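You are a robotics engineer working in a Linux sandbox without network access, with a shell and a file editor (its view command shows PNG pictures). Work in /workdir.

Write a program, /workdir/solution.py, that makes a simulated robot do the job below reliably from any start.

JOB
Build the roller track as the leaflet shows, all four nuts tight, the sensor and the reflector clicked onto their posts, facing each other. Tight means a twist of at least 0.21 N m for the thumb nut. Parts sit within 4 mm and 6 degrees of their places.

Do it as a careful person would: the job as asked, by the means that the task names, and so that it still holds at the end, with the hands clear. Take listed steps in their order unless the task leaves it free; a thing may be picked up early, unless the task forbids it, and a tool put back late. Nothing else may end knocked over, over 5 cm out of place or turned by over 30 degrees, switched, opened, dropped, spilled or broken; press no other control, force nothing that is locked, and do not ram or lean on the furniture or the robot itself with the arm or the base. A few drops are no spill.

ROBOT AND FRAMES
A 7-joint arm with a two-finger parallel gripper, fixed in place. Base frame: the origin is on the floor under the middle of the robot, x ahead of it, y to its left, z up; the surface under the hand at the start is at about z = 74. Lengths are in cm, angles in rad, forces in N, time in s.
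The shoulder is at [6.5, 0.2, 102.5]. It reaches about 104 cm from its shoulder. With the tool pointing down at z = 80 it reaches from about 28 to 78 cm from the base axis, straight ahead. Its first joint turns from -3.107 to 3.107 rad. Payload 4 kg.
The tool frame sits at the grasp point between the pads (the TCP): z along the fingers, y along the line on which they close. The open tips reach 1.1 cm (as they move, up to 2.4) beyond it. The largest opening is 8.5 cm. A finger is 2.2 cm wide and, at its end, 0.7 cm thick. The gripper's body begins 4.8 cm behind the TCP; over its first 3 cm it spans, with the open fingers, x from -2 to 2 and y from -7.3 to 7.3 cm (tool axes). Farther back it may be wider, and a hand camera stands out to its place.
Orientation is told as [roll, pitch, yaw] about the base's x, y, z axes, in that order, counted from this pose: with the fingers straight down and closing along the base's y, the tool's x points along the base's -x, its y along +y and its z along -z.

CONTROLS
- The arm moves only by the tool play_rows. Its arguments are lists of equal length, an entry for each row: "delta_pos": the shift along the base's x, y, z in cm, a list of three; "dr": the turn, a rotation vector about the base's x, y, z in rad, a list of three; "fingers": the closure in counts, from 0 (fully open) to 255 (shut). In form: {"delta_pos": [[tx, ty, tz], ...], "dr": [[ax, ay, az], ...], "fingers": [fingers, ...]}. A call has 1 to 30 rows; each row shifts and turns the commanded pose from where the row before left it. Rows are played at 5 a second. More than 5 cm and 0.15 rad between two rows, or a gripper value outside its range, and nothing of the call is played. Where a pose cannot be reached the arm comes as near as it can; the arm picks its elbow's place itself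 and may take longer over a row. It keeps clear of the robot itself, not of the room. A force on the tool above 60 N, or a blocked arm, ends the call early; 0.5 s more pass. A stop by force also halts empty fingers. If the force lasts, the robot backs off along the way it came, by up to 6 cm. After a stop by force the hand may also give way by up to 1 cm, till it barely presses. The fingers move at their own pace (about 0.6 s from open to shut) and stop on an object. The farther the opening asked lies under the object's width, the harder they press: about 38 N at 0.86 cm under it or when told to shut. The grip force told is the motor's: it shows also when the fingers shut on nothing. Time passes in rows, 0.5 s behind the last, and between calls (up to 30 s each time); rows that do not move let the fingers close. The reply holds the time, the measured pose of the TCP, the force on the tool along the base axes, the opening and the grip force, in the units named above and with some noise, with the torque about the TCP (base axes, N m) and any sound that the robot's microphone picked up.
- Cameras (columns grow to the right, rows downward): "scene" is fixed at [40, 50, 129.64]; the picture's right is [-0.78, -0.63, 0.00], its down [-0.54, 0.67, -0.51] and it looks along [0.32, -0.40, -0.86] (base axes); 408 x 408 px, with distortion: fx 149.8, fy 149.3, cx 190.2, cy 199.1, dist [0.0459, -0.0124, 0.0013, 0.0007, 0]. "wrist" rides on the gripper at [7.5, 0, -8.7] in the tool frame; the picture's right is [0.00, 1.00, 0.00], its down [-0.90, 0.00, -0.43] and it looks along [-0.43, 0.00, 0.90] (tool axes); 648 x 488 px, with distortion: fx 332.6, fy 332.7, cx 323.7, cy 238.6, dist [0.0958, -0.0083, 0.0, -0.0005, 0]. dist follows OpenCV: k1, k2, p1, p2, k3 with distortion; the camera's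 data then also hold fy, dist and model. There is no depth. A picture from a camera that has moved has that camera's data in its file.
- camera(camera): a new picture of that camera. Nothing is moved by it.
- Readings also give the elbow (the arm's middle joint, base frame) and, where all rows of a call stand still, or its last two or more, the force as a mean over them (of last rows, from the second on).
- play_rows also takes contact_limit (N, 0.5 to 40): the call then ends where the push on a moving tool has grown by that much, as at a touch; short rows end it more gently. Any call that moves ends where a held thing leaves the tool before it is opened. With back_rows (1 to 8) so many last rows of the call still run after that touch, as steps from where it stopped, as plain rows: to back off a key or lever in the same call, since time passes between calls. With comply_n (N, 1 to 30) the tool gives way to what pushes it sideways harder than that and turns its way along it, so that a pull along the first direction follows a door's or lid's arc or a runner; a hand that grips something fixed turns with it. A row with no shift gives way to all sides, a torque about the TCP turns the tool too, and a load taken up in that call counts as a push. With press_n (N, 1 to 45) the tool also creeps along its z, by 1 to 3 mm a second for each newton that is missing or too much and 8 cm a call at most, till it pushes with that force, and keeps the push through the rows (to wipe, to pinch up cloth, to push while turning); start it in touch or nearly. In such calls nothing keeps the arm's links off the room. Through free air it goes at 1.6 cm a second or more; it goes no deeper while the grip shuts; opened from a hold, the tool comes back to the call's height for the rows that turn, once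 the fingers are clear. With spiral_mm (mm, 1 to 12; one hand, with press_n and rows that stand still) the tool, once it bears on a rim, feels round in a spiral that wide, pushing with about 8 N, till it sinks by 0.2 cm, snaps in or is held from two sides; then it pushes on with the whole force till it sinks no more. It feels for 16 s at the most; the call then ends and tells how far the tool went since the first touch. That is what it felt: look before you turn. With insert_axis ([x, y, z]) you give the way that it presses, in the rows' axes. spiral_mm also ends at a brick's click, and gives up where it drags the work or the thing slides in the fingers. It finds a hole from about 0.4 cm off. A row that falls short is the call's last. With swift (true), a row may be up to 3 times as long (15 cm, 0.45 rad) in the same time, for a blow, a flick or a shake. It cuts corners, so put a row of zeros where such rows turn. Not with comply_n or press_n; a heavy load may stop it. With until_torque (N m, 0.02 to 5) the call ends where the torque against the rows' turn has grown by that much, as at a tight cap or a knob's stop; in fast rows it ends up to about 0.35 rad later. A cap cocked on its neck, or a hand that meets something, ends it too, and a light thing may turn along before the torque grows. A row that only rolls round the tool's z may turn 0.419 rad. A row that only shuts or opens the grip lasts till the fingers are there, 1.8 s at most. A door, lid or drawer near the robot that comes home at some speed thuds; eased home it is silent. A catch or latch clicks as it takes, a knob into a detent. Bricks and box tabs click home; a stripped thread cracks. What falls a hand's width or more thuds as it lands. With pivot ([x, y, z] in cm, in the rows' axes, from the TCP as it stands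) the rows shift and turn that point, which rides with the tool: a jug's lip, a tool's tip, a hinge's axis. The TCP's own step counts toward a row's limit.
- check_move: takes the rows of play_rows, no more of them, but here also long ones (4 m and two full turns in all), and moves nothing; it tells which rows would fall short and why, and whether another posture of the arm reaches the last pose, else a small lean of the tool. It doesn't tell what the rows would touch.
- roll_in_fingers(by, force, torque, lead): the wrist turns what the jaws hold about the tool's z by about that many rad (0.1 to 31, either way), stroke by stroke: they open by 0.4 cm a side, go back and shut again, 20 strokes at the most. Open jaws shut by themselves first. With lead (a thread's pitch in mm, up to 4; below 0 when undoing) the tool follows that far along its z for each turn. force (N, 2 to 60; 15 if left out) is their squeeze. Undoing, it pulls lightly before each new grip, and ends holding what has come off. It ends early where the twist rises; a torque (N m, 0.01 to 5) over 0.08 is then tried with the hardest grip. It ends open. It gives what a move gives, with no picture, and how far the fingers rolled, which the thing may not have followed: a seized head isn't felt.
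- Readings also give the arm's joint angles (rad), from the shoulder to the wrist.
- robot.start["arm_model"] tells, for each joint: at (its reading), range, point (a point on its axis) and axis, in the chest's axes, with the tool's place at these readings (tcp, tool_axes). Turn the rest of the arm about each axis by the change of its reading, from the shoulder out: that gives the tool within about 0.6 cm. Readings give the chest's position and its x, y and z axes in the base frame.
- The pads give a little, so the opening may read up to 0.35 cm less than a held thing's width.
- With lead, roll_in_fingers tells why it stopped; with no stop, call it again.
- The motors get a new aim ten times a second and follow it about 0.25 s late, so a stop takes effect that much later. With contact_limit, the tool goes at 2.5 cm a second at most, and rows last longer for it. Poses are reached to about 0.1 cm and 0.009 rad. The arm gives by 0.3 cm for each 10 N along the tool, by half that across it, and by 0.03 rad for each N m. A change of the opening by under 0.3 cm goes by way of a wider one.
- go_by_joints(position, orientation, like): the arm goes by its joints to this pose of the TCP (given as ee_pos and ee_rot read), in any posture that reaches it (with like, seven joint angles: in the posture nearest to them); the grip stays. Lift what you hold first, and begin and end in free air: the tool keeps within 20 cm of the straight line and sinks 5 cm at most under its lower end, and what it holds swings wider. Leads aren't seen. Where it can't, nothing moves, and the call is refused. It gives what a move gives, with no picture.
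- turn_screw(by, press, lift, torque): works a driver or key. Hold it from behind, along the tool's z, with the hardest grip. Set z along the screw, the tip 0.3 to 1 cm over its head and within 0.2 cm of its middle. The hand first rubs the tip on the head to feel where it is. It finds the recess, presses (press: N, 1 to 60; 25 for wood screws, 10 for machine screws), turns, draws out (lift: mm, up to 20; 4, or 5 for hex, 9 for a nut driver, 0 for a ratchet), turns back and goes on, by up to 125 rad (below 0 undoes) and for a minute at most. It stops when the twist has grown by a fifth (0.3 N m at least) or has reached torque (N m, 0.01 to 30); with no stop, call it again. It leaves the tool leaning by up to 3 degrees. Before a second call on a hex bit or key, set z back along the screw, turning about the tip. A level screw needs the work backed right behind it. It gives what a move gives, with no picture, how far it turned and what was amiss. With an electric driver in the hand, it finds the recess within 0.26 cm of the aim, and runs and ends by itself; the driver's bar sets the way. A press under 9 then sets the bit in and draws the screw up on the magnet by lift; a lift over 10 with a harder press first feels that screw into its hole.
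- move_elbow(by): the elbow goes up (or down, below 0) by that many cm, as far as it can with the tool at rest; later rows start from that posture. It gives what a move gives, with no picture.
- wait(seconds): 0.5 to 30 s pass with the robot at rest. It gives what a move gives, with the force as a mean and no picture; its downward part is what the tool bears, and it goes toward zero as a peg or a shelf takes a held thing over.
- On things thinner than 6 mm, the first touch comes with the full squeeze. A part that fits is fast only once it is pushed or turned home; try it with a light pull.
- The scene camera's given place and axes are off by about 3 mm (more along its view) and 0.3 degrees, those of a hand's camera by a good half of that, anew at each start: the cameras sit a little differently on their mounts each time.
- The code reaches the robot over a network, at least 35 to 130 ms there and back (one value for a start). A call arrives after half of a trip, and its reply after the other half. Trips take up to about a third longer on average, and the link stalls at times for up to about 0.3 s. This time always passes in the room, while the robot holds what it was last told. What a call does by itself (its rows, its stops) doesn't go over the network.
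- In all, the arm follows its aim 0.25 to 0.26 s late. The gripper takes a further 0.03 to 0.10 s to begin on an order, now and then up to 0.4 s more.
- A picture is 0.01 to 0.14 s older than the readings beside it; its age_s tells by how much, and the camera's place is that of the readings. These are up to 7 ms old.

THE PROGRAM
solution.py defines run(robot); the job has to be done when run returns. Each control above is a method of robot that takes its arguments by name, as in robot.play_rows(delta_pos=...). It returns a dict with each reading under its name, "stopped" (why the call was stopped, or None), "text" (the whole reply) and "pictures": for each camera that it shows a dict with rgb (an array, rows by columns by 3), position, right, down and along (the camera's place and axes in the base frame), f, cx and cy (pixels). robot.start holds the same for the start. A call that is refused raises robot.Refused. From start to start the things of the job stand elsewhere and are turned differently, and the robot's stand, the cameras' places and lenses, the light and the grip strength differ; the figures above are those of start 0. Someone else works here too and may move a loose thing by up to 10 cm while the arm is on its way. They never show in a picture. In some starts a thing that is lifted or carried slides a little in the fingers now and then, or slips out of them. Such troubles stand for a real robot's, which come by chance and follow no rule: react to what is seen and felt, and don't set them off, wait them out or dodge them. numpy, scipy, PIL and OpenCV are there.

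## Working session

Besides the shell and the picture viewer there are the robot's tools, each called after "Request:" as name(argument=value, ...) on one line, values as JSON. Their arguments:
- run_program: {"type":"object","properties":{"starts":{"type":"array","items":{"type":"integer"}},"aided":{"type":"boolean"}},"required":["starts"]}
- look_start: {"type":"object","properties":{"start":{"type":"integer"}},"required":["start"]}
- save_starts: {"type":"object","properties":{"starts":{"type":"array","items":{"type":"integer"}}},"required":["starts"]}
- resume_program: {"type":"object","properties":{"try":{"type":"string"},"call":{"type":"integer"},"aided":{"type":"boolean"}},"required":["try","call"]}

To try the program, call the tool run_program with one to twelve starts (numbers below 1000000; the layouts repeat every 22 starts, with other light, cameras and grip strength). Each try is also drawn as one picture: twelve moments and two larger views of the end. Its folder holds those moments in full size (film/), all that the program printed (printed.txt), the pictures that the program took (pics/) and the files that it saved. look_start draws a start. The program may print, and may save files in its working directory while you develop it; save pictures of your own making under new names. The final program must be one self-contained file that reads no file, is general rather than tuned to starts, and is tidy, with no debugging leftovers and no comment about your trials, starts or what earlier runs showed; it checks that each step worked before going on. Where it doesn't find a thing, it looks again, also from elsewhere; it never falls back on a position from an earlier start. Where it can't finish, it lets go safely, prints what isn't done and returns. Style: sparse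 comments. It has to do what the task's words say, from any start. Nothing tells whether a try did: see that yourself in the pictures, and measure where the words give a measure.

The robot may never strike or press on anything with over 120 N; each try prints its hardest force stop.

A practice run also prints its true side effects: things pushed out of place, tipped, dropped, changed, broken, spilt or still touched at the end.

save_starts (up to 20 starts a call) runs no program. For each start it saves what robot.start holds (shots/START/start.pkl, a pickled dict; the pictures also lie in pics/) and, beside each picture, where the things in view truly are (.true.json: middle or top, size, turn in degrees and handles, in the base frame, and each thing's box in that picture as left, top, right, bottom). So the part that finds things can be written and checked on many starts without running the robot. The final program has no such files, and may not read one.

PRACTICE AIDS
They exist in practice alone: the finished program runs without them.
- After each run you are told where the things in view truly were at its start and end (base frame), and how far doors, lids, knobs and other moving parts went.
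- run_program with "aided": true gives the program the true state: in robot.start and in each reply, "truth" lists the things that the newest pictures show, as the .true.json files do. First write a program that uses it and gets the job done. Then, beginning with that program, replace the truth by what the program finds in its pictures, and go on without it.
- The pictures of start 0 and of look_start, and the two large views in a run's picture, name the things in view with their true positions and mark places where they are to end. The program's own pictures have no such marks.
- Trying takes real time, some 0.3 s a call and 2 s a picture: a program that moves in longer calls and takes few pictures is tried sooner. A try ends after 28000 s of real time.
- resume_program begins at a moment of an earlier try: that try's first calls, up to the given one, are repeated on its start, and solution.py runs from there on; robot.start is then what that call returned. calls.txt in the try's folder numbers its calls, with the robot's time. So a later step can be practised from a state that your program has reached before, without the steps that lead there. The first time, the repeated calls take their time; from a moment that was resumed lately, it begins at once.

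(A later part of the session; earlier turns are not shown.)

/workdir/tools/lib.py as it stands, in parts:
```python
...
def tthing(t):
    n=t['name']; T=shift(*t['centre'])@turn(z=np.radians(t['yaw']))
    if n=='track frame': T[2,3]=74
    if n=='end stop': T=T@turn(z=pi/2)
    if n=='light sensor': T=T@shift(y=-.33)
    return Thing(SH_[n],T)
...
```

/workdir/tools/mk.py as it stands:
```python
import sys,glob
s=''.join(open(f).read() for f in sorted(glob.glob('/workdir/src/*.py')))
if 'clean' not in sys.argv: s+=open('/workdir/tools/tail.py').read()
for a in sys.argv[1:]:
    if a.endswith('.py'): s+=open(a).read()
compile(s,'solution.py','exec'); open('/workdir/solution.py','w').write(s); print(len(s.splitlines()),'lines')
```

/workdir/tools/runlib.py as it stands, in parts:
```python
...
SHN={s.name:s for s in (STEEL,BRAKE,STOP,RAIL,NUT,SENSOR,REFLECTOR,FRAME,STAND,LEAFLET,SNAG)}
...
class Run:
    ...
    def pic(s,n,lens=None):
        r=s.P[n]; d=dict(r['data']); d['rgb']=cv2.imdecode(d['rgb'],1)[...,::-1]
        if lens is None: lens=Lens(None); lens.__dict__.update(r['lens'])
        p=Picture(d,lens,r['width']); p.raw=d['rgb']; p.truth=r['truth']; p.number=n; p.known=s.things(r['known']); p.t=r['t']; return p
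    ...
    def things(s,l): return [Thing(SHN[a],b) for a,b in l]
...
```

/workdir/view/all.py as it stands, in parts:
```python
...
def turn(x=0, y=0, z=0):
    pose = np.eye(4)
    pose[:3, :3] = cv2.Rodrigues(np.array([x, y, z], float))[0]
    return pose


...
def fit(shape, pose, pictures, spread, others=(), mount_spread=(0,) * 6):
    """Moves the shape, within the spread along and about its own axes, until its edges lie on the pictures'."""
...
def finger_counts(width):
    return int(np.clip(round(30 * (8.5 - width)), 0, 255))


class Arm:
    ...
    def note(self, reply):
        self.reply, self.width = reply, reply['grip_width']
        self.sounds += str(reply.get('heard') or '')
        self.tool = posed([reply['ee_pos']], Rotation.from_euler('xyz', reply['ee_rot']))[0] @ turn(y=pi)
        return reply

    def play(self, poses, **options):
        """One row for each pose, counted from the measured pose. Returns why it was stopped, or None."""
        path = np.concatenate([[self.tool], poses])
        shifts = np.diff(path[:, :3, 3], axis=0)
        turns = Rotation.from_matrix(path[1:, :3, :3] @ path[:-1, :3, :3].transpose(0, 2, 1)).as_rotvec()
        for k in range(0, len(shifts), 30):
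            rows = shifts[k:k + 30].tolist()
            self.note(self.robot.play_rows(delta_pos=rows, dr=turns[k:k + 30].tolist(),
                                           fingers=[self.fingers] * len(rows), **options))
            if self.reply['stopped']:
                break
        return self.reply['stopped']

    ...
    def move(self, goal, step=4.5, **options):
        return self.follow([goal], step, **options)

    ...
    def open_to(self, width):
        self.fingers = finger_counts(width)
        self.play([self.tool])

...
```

```bash
cd /workdir
grep -h -B2 "until_torque" runs/01[45]_start*/log.txt | grep -v "^--" | sed 's/play_rows//; s/\[0.0, 0.0, 0.0, 1\]//; s/j3\/7//' | awk '{printf "%s%s", $0, (NR%3==0?"\n":" ")}' | sed 's/{.by.*lead.: 1}//' | python -c "
import sys,re
for l in sys.stdin:
    m=re.findall(r'Mz ([-\d.]+) w ([\d.]+)\s+([-\d.]+) ([-\d.]+)',l); print([x[0] for x in m],[x[1] for x in m][1:],'dj7 %.3f'%(float(m[2][3])-float(m[1][3])),re.findall(r'stopped in row \d+',l))
" | head -50; awk '$1>455 && $1<470' runs/015_start9/log.txt | cut -c1-250 | tail -8
```

```text
['-0.01', '0.1', '-0.01'] ['2.65', '2.65'] dj7 -0.007 ['stopped in row 3']
['0.01', '0.07', '-0.03'] ['2.73', '2.73'] dj7 -0.012 ['stopped in row 3']
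['0.04', '0.04', '-0.04'] ['2.72', '2.72'] dj7 -0.007 ['stopped in row 3']
['0.01', '0.08', '-0.15'] ['2.72', '2.72'] dj7 -0.012 ['stopped in row 3']
['0.03', '-0.03', '-0.02'] ['2.72', '2.72'] dj7 -0.014 ['stopped in row 4']
['-0.01', '-0.02', '-0.12'] ['2.73', '2.68'] dj7 -0.012 ['stopped in row 3']
['0.01', '0.09', '0.02'] ['2.71', '2.72'] dj7 -0.005 ['stopped in row 3']
['-0.05', '-0.08', '-0.12'] ['2.74', '2.69'] dj7 -0.011 ['stopped in row 3']
['0.0', '-0.11', '-0.01'] ['2.71', '2.67'] dj7 -0.012 ['stopped in row 3']
['-0.01', '0.08', '-0.05'] ['2.72', '2.72'] dj7 -0.007 ['stopped in row 3']
['0.0', '-0.04', '-0.13'] ['2.71', '2.71'] dj7 -0.011 ['stopped in row 4']
['0.03', '0.12', '-0.16'] ['2.7', '2.7'] dj7 -0.007 ['stopped in row 3']
['-0.03', '0.01', '-0.1'] ['2.73', '2.67'] dj7 -0.005 ['stopped in row 3']
['0.0', '-0.04', '-0.14'] ['2.72', '2.72'] dj7 -0.017 ['stopped in row 4']
['0.0', '-0.02', '-0.03'] ['2.72', '2.72'] dj7 -0.003 ['stopped in row 3']
['0.02', '0.09', '0.05'] ['2.77', '2.77'] dj7 -0.007 ['stopped in row 3']
['0.0', '-0.06', '0.17'] ['2.73', '2.79'] dj7 -0.134 []
['-0.02', '0.04', '-0.09'] ['2.72', '2.72'] dj7 -0.011 ['stopped in row 3']
['-0.02', '0.02', '0.12'] ['2.78', '2.78'] dj7 -0.114 []
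['-0.03', '-0.1', '-0.09'] ['2.68', '2.68'] dj7 -0.011 ['stopped in row 4']
['0.01', '0.14', '-0.17'] ['2.74', '2.68'] dj7 -0.005 ['stopped in row 3']
['-0.01', '-0.03', '-0.06'] ['2.65', '2.65'] dj7 -0.005 ['stopped in row 3']
['0.02', '0.01', '-0.08'] ['2.68', '2.68'] dj7 -0.007 ['stopped in row 3']
['-0.02', '0.04', '-0.18'] ['2.7', '2.7'] dj7 -0.007 ['stopped in row 3']
['0.0', '0.18', '0.23'] ['2.69', '2.73'] dj7 -0.119 []
['-0.01', '0.18', '-0.1'] ['2.66', '2.66'] dj7 -0.009 ['stopped in row 3']
['-0.03', '0.2', '0.19'] ['2.7', '2.72'] dj7 -0.027 ['stopped in row 4']
['0.02', '-0.03', '0.01'] ['2.69', '2.7'] dj7 -0.007 ['stopped in row 3']
['-0.04', '-0.04', '-0.13'] ['2.71', '2.68'] dj7 -0.007 ['stopped in row 3']
['0.01', '-0.04', '-0.14'] ['2.71', '2.71'] dj7 -0.011 ['stopped in row 4']
['-0.01', '0.05', '-0.01'] ['2.7', '2.71'] dj7 -0.014 ['stopped in row 4']
['0.0', '-0.22', '-0.2'] ['2.72', '2.67'] dj7 -0.003 ['stopped in row 3']
['0.02', '-0.07', '0.13'] ['2.69', '2.69'] dj7 -0.007 ['stopped in row 3']
['0.02', '-0.14', '-0.08'] ['2.71', '2.71'] dj7 -0.010 ['stopped in row 3']
['-0.01', '-0.13', '0.19'] ['2.72', '2.72'] dj7 -0.001 ['stopped in row 3']
  464.4   pic 55
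  464.4   fit gauge end stop pic [55] q 0.86 [50.31, -10.92, 83.93] moved [0.03, 0.0, -0.03] [0.002, -0.006, -0.001] err [-0.19, -0.02, -0.37] yaw -89.0 tilt 2
  464.4   fit align frame pic [55] q 0.53 [50.34, 3.51, 74.0] moved [-0.1, 0.11, 0.0] [0.0, 0.0, 0.001] err [0.04, 0.01, 0.0] yaw -89.0 tilt 0
  465.5    .216 play_rows [0.12, -0.03, -1.5, 1]  [50.62, -10.94, 85.99] F [0.8, -0.6, -0.8] Mz -0.01 w 1.82 j3/7 0.03 0.291  
  466.3    .217 play_rows [-0.12, 0.0, 0.01, 1]  [50.44, -10.97, 85.99] F [-0.5, -1.0, -1.7] Mz 0.01 w 1.82 j3/7 0.03 0.293  
  467.1    .218 play_rows [0.03, 0.02, 0.01, 1]  [50.43, -10.99, 85.9] F [-0.2, 0.2, -1.3] Mz -0.01 w 1.82 j3/7 0.033 0.286  
  467.9    .219 play_rows [0.03, 0.03, 0.05, 1]  [50.45, -10.87, 85.96] F [0.9, 0.1, -1.1] Mz 0.0 w 1.82 j3/7 0.03 0.29  
  468.7    .220 play_rows [0.02, -0.03, 0.02, 1]  [50.49, -10.91, 86.0] F [-0.4, -0.3, -2.2] Mz 0.01 w 1.82 j3/7 0.03 0.29  
```

```bash
cd /workdir && grep -n "roll_in_f" runs/015_start21/log.txt | sed -n 4,7p | cut -c1-60,150-330; grep "roll_in" runs/015_start21/calls.txt | sed -n 4,7p | cut -c1-120
cat > tools/probe_nut.py <<'EOF'
def run(robot):
    arm = Arm(robot); arm.fingers = finger_counts(4.1)
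    def yaw():
        T = [t for t in robot.camera(camera='wrist')['truth'] if t['name'] == 'thumb nut']
        t = min(T, key=lambda t: norm(np.array(t['centre']) - arm.tool[:3, 3])); return t['yaw'], t['centre'][2]
    print('start', yaw())
    for limit in (0.25, 0.3, 0.4, 0.5, 0.7, 1.0, 1.5, 1.5):
        arm.open_to(0); out = [(arm.reply['moment'][2], arm.width)]; j = arm.reply['joint angles'][6]; y0 = yaw()
        for k in range(24):
            arm.note(robot.play_rows(delta_pos=[[0, 0, 0]], dr=[[0, 0, -0.006 if k < 8 else -0.015]], fingers=[255]))
            out.append(arm.reply['moment'][2])
            if arm.reply.get('heard'): out.append(arm.reply['heard'])
            if arm.reply['moment'][2] > limit: break
        print(limit, y0, out, 'w', arm.width, 'turned deg %.1f' % np.degrees(j - arm.reply['joint angles'][6]), yaw())
        arm.open_to(4.1); arm.move(arm.tool @ turn(z=-0.33), 2)
EOF
python tools/mk.py clean tools/probe_nut.py
cat > tools/t_gauge.py <<'EOF'
# re-fits recorded gauge / pick pictures; errors against the truth in tool axes
from runlib import *
from multiprocessing import Pool
def one(name):
    R=Run(name); out=[]
    for f in R.F:
        if f['who']!=sys.argv[2]: continue
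        p=R.pic(f['pics'][0]); sh=SHN[f['shape']]; T=[tthing(t) for t in p.truth if t['name']==sh.name]
        if not T: continue
        t=min(T,key=lambda t:norm(t.place-f['pose'][:3,3])); n=fit(sh,f['pose'],[p],f['spread'],R.things(f['others']))
        e=lambda P:p.tool[:3,:3].T@(P[:3,3]-t.place)
        out.append((sh.name,name,p.number,e(f['pose']),e(f['found']),e(n.pose),n.quality))
    return out
if __name__=='__main__':
    names=[os.path.basename(d) for a in sys.argv[1].split(',') for d in sorted(glob.glob('/workdir/runs/'+a))]
    with Pool(2) as p: A=sum(p.map(one,names),[])
    np.set_printoptions(precision=2,suppress=True,linewidth=200)
    for s in sorted({a[0] for a in A}):
        B=[a for a in A if a[0]==s]; q=np.array([a[6] for a in B])
        print(s,len(B),'q',np.percentile(q,[0,10,50]),*['%s %s sd %s'%(w,np.median([a[k] for a in B],axis=0),1.48*np.median(abs(np.array([a[k] for a in B])-np.median([a[k] for a in B],axis=0)),axis=0)) for w,k in(('prior',3),('new',5))])
        for a in B:
            if abs(a[5]).max()>float(sys.argv[3]) or abs(a[3]).max()>float(sys.argv[3]): print('    ',a[1][4:],a[2],'prior',a[3],'new',a[5],'q%.2f'%a[6])
EOF
OMP_NUM_THREADS=1 python tools/t_gauge.py "014*,015*" gauge 0.4
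```

```text
385:  750.3    .261 roll_in_f  {'by': 15, 'force': 15, 'torq.18  {'fingers rolled': 14.992, 'strokes': 6}
386:  820.5    .262 roll_in_f  {'by': 15, 'force': 15, 'torq-1.536  {'fingers rolled': 14.992, 'strokes': 6}
387:  880.3    .263 roll_in_f  {'by': 15, 'force': 15, 'torq.147  {'fingers rolled': 8.866, 'strokes': 6}
388:  905.4    .264 roll_in_f  {'by': 15, 'force': 15, 'torq2.71 the twist at the wrist rose to the torque asked for {'fingers rolled': 1.571, 'strokes': 4}
261 750.3 s roll_in_fingers
262 820.5 s roll_in_fingers
263 880.3 s roll_in_fingers
264 905.4 s roll_in_fingers
1230 lines
brake roller 13 q [0.53 0.68 0.76] prior [-0.05  0.01  0.06] sd [0.06 0.08 0.03] new [-0.01  0.01  0.04] sd [0.1  0.04 0.04]
end stop 14 q [0.75 0.78 0.86] prior [-0.09  0.02  0.05] sd [0.19 0.09 0.11] new [-0.09 -0.01  0.28] sd [0.14 0.07 0.08]
     start6 41 prior [-0.04  0.03  0.02] new [0.01 0.03 0.54] q0.79
guide rail 21 q [0.67 0.73 0.79] prior [ 0.02 -0.05  0.01] sd [0.11 0.05 0.07] new [ 0.   -0.04  0.  ] sd [0.06 0.07 0.07]
light sensor 10 q [0.48 0.52 0.57] prior [-0.1   0.   -0.02] sd [0.12 0.1  0.06] new [-0.16 -0.01  0.12] sd [0.05 0.07 0.19]
reflector 9 q [0.75 0.77 0.93] prior [-0.04 -0.   -0.02] sd [0.06 0.06 0.06] new [-0.23 -0.02  0.27] sd [0.09 0.05 0.1 ]
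steel roller 70 q [0.42 0.65 0.77] prior [-0.07 -0.02  0.06] sd [0.11 0.1  0.05] new [-0.02 -0.01  0.03] sd [0.07 0.06 0.04]
     start19 30 prior [-0.2  -0.12  2.08] new [-0.14 -0.04  1.1 ] q0.43
     start19 47 prior [ 0.25 -0.12  0.52] new [-0.07 -0.07  0.06] q0.67
     start9 50 prior [-0.16  0.02  0.42] new [-0.02 -0.06 -0.2 ] q0.59
thumb nut 45 q [0.49 0.52 0.59] prior [ 0.01 -0.01  0.02] sd [0.16 0.11 0.05] new [-0.09  0.    0.08] sd [0.07 0.05 0.07]
```

Request:
resume_program(try="015_start21", call=264, aided=true)

```text
start 21: the program ran to its end; ended at 731 s after 233 calls; force stops 0; side effects: rt roller3 is still touched; picture: runs/016_start21/film.png
truly, at the start (base frame, cm): track frame middle [60.5, 22.1, 78.4], turned -90.0 degrees; steel roller middle [50.8, -12.3, 76.4], turned -95.0 degrees; steel roller middle [56.2, -12.8, 76.4], turned -95.0 degrees; steel roller middle [67.2, -13.9, 76.4], turned -95.0 degrees; steel roller middle [72.7, -14.4, 76.4], turned -95.0 degrees; brake roller middle [61.7, -13.4, 76.4], turned -95.0 degrees; steel roller middle [83.7, -15.2, 75.2], turned 64.0 degrees; guide rail middle [53.5, 42.0, 75.1], turned -1.0 degrees; guide rail middle [62.6, 46.8, 75.1], turned -178.0 degrees; end stop middle [37.2, 18.4, 76.7], turned -8.0 degrees; thumb nut middle [43.5, 56.5, 74.9], turned -66.0 degrees; thumb nut middle [58.9, 60.0, 74.9], turned -67.0 degrees; thumb nut middle [36.6, 58.0, 74.9], turned -9.0 degrees; thumb nut middle [68.0, 60.4, 74.9], turned -110.0 degrees; light sensor middle [43.1, 62.0, 76.1], turned 116.0 degrees; reflector middle [45.0, 48.1, 76.1], turned 97.0 degrees
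truly, at the end (base frame, cm): track frame middle [60.4, 22.0, 78.4], turned -90.0 degrees; steel roller middle [60.5, 35.9, 78.8], turned 0.0 degrees; steel roller middle [60.2, 30.8, 78.8], turned 0.0 degrees; steel roller middle [60.4, 26.0, 78.8], turned 0.0 degrees; steel roller middle [60.6, 20.9, 78.8], turned 0.0 degrees; brake roller middle [60.5, 15.9, 78.8], turned 0.0 degrees; steel roller middle [60.5, 10.9, 78.8], turned 0.0 degrees; guide rail middle [51.8, 42.1, 75.1], turned 7.0 degrees; guide rail middle [62.6, 46.8, 75.1], turned -178.0 degrees; end stop middle [44.5, 14.8, 78.0], turned -180.0 degrees; thumb nut middle [43.5, 56.5, 74.9], turned -66.0 degrees; thumb nut middle [58.9, 60.0, 74.9], turned -67.0 degrees; thumb nut middle [36.6, 58.0, 74.9], turned -9.0 degrees; thumb nut middle [68.0, 60.4, 74.9], turned -110.0 degrees; light sensor middle [43.1, 62.0, 76.1], turned 116.0 degrees; reflector middle [45.0, 48.1, 76.1], turned 97.0 degrees
start (-66.0, 74.9)
0.25 (-66.0, 74.9) [(0.0, 0.0), 0.0, 0.01, 0.02, -0.02, 0.02, -0.01, 0.0, 0.0, 0.02, 0.02, 0.01, 0.0, -0.01, 0.01, -0.01, 0.01, -0.02, -0.01, 0.02, 0.01, -0.03, 0.0, 0.0, -0.02] w 0.0 turned deg 13.2 (-66.0, 74.9)
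0.3 (-66.0, 74.9) [(0.05, 0.0), 0.01, -0.02, 0.0, 0.01, 0.0, -0.02, -0.01, 0.02, -0.02, 0.01, 0.02, -0.01, 0.0, -0.01, 0.0, -0.04, 0.0, -0.04, 0.02, 0.0, -0.01, 0.02, -0.02, 0.0] w 0.0 turned deg 13.1 (-66.0, 74.9)
0.4 (-66.0, 74.9) [(0.04, 0.03), 0.0, -0.02, -0.01, 0.03, -0.02, 0.03, 0.01, 0.02, 0.03, 0.01, 0.03, -0.01, 0.01, -0.03, 0.01, 0.0, -0.01, -0.01, 0.01, 0.03, -0.03, 0.01, -0.01, -0.03] w 0.03 turned deg 13.3 (-66.0, 74.9)
0.5 (-66.0, 74.9) [(0.03, 0.0), 0.02, 0.03, 0.01, 0.02, 0.01, -0.01, 0.0, 0.03, 0.01, 0.0, 0.0, 0.01, -0.03, 0.0, 0.02, 0.0, 0.01, 0.0, -0.04, 0.01, 0.01, -0.01, -0.02, -0.01] w 0.0 turned deg 13.2 (-66.0, 74.9)
0.7 (-66.0, 74.9) [(0.01, 0.0), 0.01, 0.01, 0.01, 0.02, -0.01, 0.01, -0.01, 0.01, -0.01, -0.03, 0.01, -0.01, -0.01, 0.0, 0.01, 0.0, 0.04, 0.0, 0.01, 0.01, 0.01, -0.02, 0.0, 0.0] w 0.0 turned deg 13.2 (-66.0, 74.9)
1.0 (-66.0, 74.9) [(0.01, 0.03), 0.04, 0.02, -0.03, 0.01, 0.01, 0.03, -0.02, 0.0, 0.0, -0.03, -0.02, 0.0, 0.01, 0.0, 0.0, 0.02, -0.03, 0.04, -0.01, 0.03, 0.04, 0.03, 0.01, -0.02] w 0.03 turned deg 13.3 (-66.0, 74.9)
1.5 (-66.0, 74.9) [(0.02, 0.0), 0.01, 0.03, 0.02, -0.03, 0.02, 0.0, 0.03, 0.04, -0.02, -0.03, 0.02, 0.0, -0.01, 0.0, -0.02, -0.02, 0.0, 0.03, 0.0, -0.01, 0.0, 0.02, 0.01, 0.0] w 0.0 turned deg 13.6 (-66.0, 74.9)
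1.5 (-66.0, 74.9) [(0.01, 0.0), 0.0, -0.01, 0.01, 0.03, 0.01, 0.01, 0.0, 0.0, 0.0, 0.01, -0.01, 0.0, 0.02, -0.02, 0.01, 0.02, 0.03, 0.01, 0.0, -0.02, -0.01, 0.02, 0.0, 0.0] w 0.0 turned deg 13.6 (-66.0, 74.9)
```

```bash
cd /workdir && ls -la . src tools && wc -l src/*.py && cat src/a_geometry.py src/b_parts.py
```

```text
.:
total 100
drwxr-xr-x  9 agent agent  4096 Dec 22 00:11 .
drwxr-xr-x 22 root  root   4096 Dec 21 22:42 ..
drwxr-xr-x  2 agent agent  4096 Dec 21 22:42 pics
drwxr-xr-x 56 agent agent  4096 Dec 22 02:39 runs
drwxr-xr-x 42 agent agent  4096 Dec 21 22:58 shots
-rw-r--r--  1 agent agent 61346 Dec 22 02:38 solution.py
drwxr-xr-x  2 agent agent  4096 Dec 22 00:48 src
drwxr-xr-x  3 agent agent  4096 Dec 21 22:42 start0
drwxr-xr-x  2 agent agent  4096 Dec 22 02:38 tools
drwxr-xr-x  2 agent agent  4096 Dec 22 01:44 view

src:
total 84
drwxr-xr-x 2 agent agent  4096 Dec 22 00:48 .
drwxr-xr-x 9 agent agent  4096 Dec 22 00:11 ..
-rw-r--r-- 1 agent agent  6138 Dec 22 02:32 a_geometry.py
-rw-r--r-- 1 agent agent  4224 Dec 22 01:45 b_parts.py
-rw-r--r-- 1 agent agent 16161 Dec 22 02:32 c_vision.py
-rw-r--r-- 1 agent agent  6867 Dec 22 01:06 d_arm.py
-rw-r--r-- 1 agent agent  8353 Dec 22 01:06 e_planner.py
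-rw-r--r-- 1 agent agent 14018 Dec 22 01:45 f_bench.py
-rw-r--r-- 1 agent agent  4596 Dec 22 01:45 g_job.py

tools:
total 164
drwxr-xr-x 2 agent agent 4096 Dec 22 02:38 .
drwxr-xr-x 9 agent agent 4096 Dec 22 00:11 ..
-rw-r--r-- 1 agent agent 1501 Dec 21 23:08 base0.py
-rw-r--r-- 1 agent agent 2537 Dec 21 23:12 base1.py
-rw-r--r-- 1 agent agent 2479 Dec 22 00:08 colstat.py
-rw-r--r-- 1 agent agent  545 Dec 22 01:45 crops.py
-rw-r--r-- 1 agent agent  190 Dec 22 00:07 data.py
-rw-r--r-- 1 agent agent  345 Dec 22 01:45 ed.py
-rw-r--r-- 1 agent agent 2046 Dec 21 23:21 fitframe.py
-rw-r--r-- 1 agent agent 1129 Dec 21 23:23 fitframe2.py
-rw-r--r-- 1 agent agent 1362 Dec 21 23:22 fitparts.py
-rw-r--r-- 1 agent agent 2525 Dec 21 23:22 fitparts2.py
-rw-r--r-- 1 agent agent 8372 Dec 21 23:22 geo.py
-rw-r--r-- 1 agent agent 1632 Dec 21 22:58 layout.py
-rw-r--r-- 1 agent agent 1838 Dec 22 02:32 lib.py
-rw-r--r-- 1 agent agent  337 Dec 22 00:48 mk.py
-rw-r--r-- 1 agent agent  810 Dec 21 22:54 mont.py
-rw-r--r-- 1 agent agent 4265 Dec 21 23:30 probe_collect.py
-rw-r--r-- 1 agent agent 5064 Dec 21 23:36 probe_mech1.py
-rw-r--r-- 1 agent agent 6502 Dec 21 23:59 probe_mech2.py
-rw-r--r-- 1 agent agent  989 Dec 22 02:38 probe_nut.py
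-rw-r--r-- 1 agent agent 2010 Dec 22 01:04 runlib.py
-rw-r--r-- 1 agent agent  448 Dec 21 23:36 show.py
-rw-r--r-- 1 agent agent 1996 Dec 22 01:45 summ.py
-rw-r--r-- 1 agent agent  443 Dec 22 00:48 t_dbg.py
-rw-r--r-- 1 agent agent 1380 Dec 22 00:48 t_dims.py
-rw-r--r-- 1 agent agent  525 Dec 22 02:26 t_ff.py
-rw-r--r-- 1 agent agent  866 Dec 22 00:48 t_frame.py
-rw-r--r-- 1 agent agent 1413 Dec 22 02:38 t_gauge.py
-rw-r--r-- 1 agent agent 1448 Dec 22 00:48 t_hand.py
-rw-r--r-- 1 agent agent 1294 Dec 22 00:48 t_parts.py
-rw-r--r-- 1 agent agent 1548 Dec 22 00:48 t_plan.py
-rw-r--r-- 1 agent agent 1721 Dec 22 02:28 t_survey.py
-rw-r--r-- 1 agent agent  898 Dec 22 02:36 t_top.py
-rw-r--r-- 1 agent agent 5005 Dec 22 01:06 tail.py
  150 src/a_geometry.py
   76 src/b_parts.py
  290 src/c_vision.py
  152 src/d_arm.py
  162 src/e_planner.py
  270 src/f_bench.py
  115 src/g_job.py
 1215 total
"""Builds the roller track of the leaflet. Lengths in cm, angles in rad; poses are 4x4 matrices."""
import functools
import itertools
from collections import namedtuple

import cv2
import numpy as np
from numpy import pi
from numpy.linalg import inv, norm
from scipy.spatial import KDTree
from scipy.spatial.transform import Rotation

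PALE, DARK, BLUE, YELLOW, RED, GREEN, BENCH = range(7)
X, Y, Z = np.eye(3)


# ---------------------------------------------------------------- geometry

def shift(x=0, y=0, z=0):
    pose = np.eye(4)
    pose[:3, 3] = x, y, z
    return pose


def turn(x=0, y=0, z=0):
    pose = np.eye(4)
    pose[:3, :3] = cv2.Rodrigues(np.array([x, y, z], float))[0]
    return pose


def nudge(step):
    return shift(*step[:3]) @ turn(*step[3:])


def apply(pose, points):
    return points @ pose[:3, :3].T + pose[:3, 3]


def rotation_vector(pose):
    return Rotation.from_matrix(pose[:3, :3]).as_rotvec()


def heading(vector):
    return np.arctan2(vector[1], vector[0])


def wrap(angle):
    return (angle + pi) % (2 * pi) - pi


def ramp(value, low, high):
    return np.clip((value - low) / (high - low), 0, 1)


class Solid:
    """A box, or a round rod if an axis is given. A mark is only drawn on a face."""

    def __init__(self, colour, centre, size, axis=None, mark=False):
        self.colour, self.mark, self.round = colour, mark, axis is not None
        self.centre, self.half = np.array(centre, float), np.array(size, float) / 2
        u, v, w = np.roll(np.eye(3), -1 - (axis if self.round else int(np.argmin(size))), axis=0)
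        sides = 4 if not self.round else 24 if self.half @ u > 0.5 else 12
        angles = 2 * pi / sides * np.arange(sides)[:, None]
        normals = np.cos(angles) * u + np.sin(angles) * v
        ring = normals + np.roll(normals, 1, axis=0)
        ring = self.half * (ring / norm(ring[0]) * 1.005 if self.round else ring)
        low, high = self.centre + ring - self.half * w, self.centre + ring + self.half * w
        self.corners = np.vstack([low, high])
        self.normals = np.vstack([normals, -w, w])
        self.levels = (self.corners @ self.normals.T).max(axis=0)
        self.edges = []
        for i in range(sides):
            j = (i + 1) % sides
            self.edges += [(low[i], low[j], normals[i], -w, False), (high[i], high[j], normals[i], w, False)]
            if not mark:
                self.edges.append((low[i], high[i], normals[i - 1], normals[i], self.round))

    def contains(self, points):
        return (points @ self.normals.T < self.levels).all(axis=1)


class Shape:
    """A rigid thing made of solids; the first one gives its main colour.

    rest: height of its origin on the bench; spread: how far off a rough pose may be;
    turns: how many turns about its upright look alike from above; symmetry: how many are alike.
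    """

    def __init__(self, name, solids, rest, spread=(0.6, 0.6, 0.03, 0, 0, 0.04), turns=1, symmetry=2):
        self.name, self.solids, self.colour = name, solids, solids[0].colour
        self.rest, self.spread, self.turns, self.symmetry = rest, spread, turns, symmetry
        self.bulk = [solid for solid in solids if not solid.mark]
        self.corners = np.vstack([solid.corners for solid in self.bulk])
        self.normals = np.vstack([solid.normals for solid in self.bulk])
        self.levels = np.concatenate([solid.levels for solid in self.bulk])
        self.first_face = np.cumsum([0] + [len(solid.levels) for solid in self.bulk[:-1]])
        rows = []
        for index, solid in enumerate(solids):
            for a, b, n1, n2, smooth in solid.edges:
                way = n1 if solid.mark else n1 + n2
                group = 4 * index + np.argmax([1.01 * way[0], -1.01 * way[0], way[1], -way[1]])
                count = max(1, int(norm(b - a) / 0.4))
                points = a + (b - a) * ((np.arange(count) + 0.5) / count)[:, None]
                for other in self.bulk:
                    if other is not solid and not solid.mark:
                        for side in (n1 + n2, n1 - n2, n2 - n1):
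                            points = points[~other.contains(points + 0.02 * side)]
                traits = np.r_[(b - a) / norm(b - a), n1, n2, smooth, solid.mark, solid.colour, group]
                rows += [np.r_[point, traits] for point in points]
        self.edges = np.array(rows)

    def hides(self, points, eye):
        rays = (eye - points) @ self.normals.T + 1e-9
        reach = (self.levels - 0.03 - points @ self.normals.T) / rays
        enter = np.maximum.reduceat(np.where(rays < 0, reach, 0), self.first_face, axis=1)
        leave = np.minimum.reduceat(np.where(rays > 0, reach, 1), self.first_face, axis=1)
        return (leave > np.maximum(enter, 0)).any(axis=1)

    def outline(self, eye):
        """Edge points seen from the eye: point, tangent, outward way, colour, whether on the silhouette, group."""
        points, tangent, n1, n2 = self.edges[:, :12].reshape(-1, 4, 3).transpose(1, 0, 2)
        smooth, mark = self.edges[:, 12:14].T > 0
        sight = eye - points
        sight /= norm(sight, axis=1)[:, None]
        c1, c2 = (sight * n1).sum(axis=1), (sight * n2).sum(axis=1)
        rim = (c1 > 0) != (c2 > 0)
        shown = np.where(mark, c2 > 0.2, rim | (~smooth & (np.minimum(c1, c2) > 0.15)))
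        shown &= norm(np.cross(sight, tangent), axis=1) > 0.2
        shown[shown] = ~self.hides(points[shown], eye)
        outward = np.where(mark[:, None], n1, n1 + n2)
        colour, group = self.edges[:, 14:].T.astype(int)
        return [a[shown] for a in (points, tangent, outward, colour, rim | mark, group)]

    def distance(self, points):
        """Roughly how far outside the shape each point lies."""
        return np.min([(abs(points - solid.centre) - solid.half).max(axis=-1) for solid in self.bulk], axis=0)


class Thing:
    def __init__(self, shape, pose, quality=1.0):
        self.shape, self.pose, self.quality = shape, pose, quality

    @property
    def place(self):
        return self.pose[:3, 3]

    def distance(self, points):
        return self.shape.distance(apply(inv(self.pose), points))


# ---------------------------------------------------------------- the kit

# Frame axes: x towards the end stop, y towards the yellow post, z up from the bench.
SLOTS = -13.9 + 5.0 * np.arange(6)
BRAKE_SLOT = 4
STOP_SLOT = 14.4
STUDS = (-11.4, 8.6)
POST_X, POST_Y, POST_TOP = 0.6, 12.4, 6.78
BAR_Y, BAR_TOP, STUD_TOP = 9.0, 5.35, 8.9


def frame_shape():
    solids = []
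    cuts = np.r_[-16.4, np.add.outer(SLOTS, (-0.55, 0.55)).ravel(), STOP_SLOT - 0.5, STOP_SLOT + 0.5, 16.4]
    for side, colour in ((1, YELLOW), (-1, RED)):
        y = side * BAR_Y
        solids.append(Solid(BLUE, (0, y, 2.17), (32.8, 2.6, 4.34)))
        solids += [Solid(BLUE, ((a + b) / 2, y, BAR_TOP - 0.6), (b - a, 2.6, 1.2)) for a, b in cuts.reshape(-1, 2)]
        solids += [Solid(PALE, (x, y, 7), (0.58, 0.58, 3.7), 2) for x in STUDS]
        solids.append(Solid(colour, (POST_X, side * POST_Y, POST_TOP - 2.1), (1.6, 1.6, 4.2)))
        solids.append(Solid(PALE, (POST_X, side * POST_Y, 7.2), (0.8, 0.8, 1.2)))
        solids.append(Solid(PALE, (side * 12 - 1.4, 0, 1.07), (3, 15.6, 2.14)))
    return Shape('frame', solids, 0, turns=2)


def roller_shape(name, colour):
    solids = [Solid(colour, (0, 0, 0), (15, 2.5, 2.5), 0), Solid(PALE, (0, 0, 0), (18.2, 0.8, 0.8), 0)]
    return Shape(name, solids, 1.8, (0.8, 0.5, 0.6, 0, 0.06, 0.04))


FRAME = frame_shape()
STEEL = roller_shape('steel roller', PALE)
BRAKE = roller_shape('brake roller', DARK)
ROLLERS, ROLLER_RESTS = (STEEL, BRAKE), (1.25, 2.4)
STOP = Shape('end stop', [Solid(YELLOW, (0, 0, 0), (15, 1.8, 5.5)),
                          Solid(YELLOW, (0, 0, -1.55), (18.4, 0.6, 2.4))], 2.75, (1.2, 0.7, 0.03, 0, 0, 0.04))
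RAIL = Shape('guide rail', [Solid(PALE, (0, 0, 0), (29, 2.4, 2.2)),
                            Solid(DARK, (-10, 0, 0), (0.8, 0.8, 2.2), 2, mark=True),
                            Solid(DARK, (10, 0, 0), (0.8, 0.8, 2.2), 2, mark=True)], 1.1)
NUT = Shape('thumb nut', [Solid(DARK, (0, 0, 0.17), (2.68, 2.68, 1.1), 2),
                          Solid(DARK, (0, 0, -0.6), (1.8, 1.8, 0.55), 2),
                          Solid(YELLOW, (0, 0, 0.78), (1.6, 1.6, 0.18), 2),
                          Solid(DARK, (0, 0, 0), (0.65, 0.65, 1.74), 2, mark=True)],
            0.87, (0.5, 0.5, 0.03, 0, 0, 0), symmetry=24)
SENSOR = Shape('light sensor', [Solid(YELLOW, (0, 0, 0), (3, 2.2, 4.2)),
                                Solid(PALE, (0, 1.4, 0.9), (0.7, 0.8, 0.7), 1),
                                Solid(DARK, (0, -1.1, 0.6), (2.3, 0.02, 2.3), mark=True),
                                Solid(GREEN, (0.7, 0.15, 2.12), (0.4, 0.4, 0.1), 2, mark=True)],
               2.1, (0.5, 0.5, 0.03, 0, 0, 0.25), turns=4, symmetry=1)
REFLECTOR = Shape('reflector', [Solid(RED, (0, 0, 0), (3.6, 1.8, 4.2)),
                                Solid(PALE, (0, 0.9, 0.5), (3.15, 0.02, 2.6), mark=True)],
                  2.1, (0.5, 0.5, 0.03, 0, 0, 0.25), turns=4, symmetry=1)
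SMALL_PARTS = (NUT, SENSOR, REFLECTOR)
LEAFLET = Shape('leaflet', [Solid(PALE, (0, 0.2, 14.85), (42, 0.4, 29.7))], 0.5, (2, 1, 1, 0, 0.04, 0.07))
STAND = Shape('leaflet stand', [Solid(PALE, (0, 0, 0), (42, 19, 0.5))]
              + [Solid(DARK, (0, 1.5 * k - 8.75, 1.3 * k + 0.8), (42, 1.5, 2.6 * k + 1.6)) for k in range(10)], 0.5)
SNAG = Shape('something felt', [Solid(DARK, (0, 0, 0), (1.4, 1.4, 0.2))], 0)
LEAFLET_LEAN = -pi / 6
GOOD_FIT, POOR_FIT = 0.36, 0.22
LEVEL = np.array([1, 1, 0.15, 1, 0.15, 1])
RELEASE = 0.8

# pose: in frame axes; entry: how far over its place the part first meets the frame.
Place = namedtuple('Place', 'name shape pose entry')
ACROSS = turn(z=pi / 2)
PLACES = (
    [Place(f'roller {k + 1}', BRAKE if k == BRAKE_SLOT else STEEL, shift(x, 0, 4.75) @ ACROSS, 1.85)
     for k, x in enumerate(SLOTS)]
    + [Place('end stop', STOP, shift(STOP_SLOT, 0, 5.7) @ ACROSS, 2.4)]
    + [Place(f'rail {k + 1}', RAIL, shift(np.mean(STUDS), y, 6.45), 3.55) for k, y in enumerate((BAR_Y, -BAR_Y))]
    + [Place(f'nut {k + 1}', NUT, shift(x, y, 8.42), 1.35)
       for k, (y, x) in enumerate(itertools.product((BAR_Y, -BAR_Y), STUDS))]
    + [Place('reflector', REFLECTOR, shift(POST_X, -POST_Y, 8.9), 1.0),
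       Place('sensor', SENSOR, shift(POST_X, POST_Y, 8.9), 1.0)])
```

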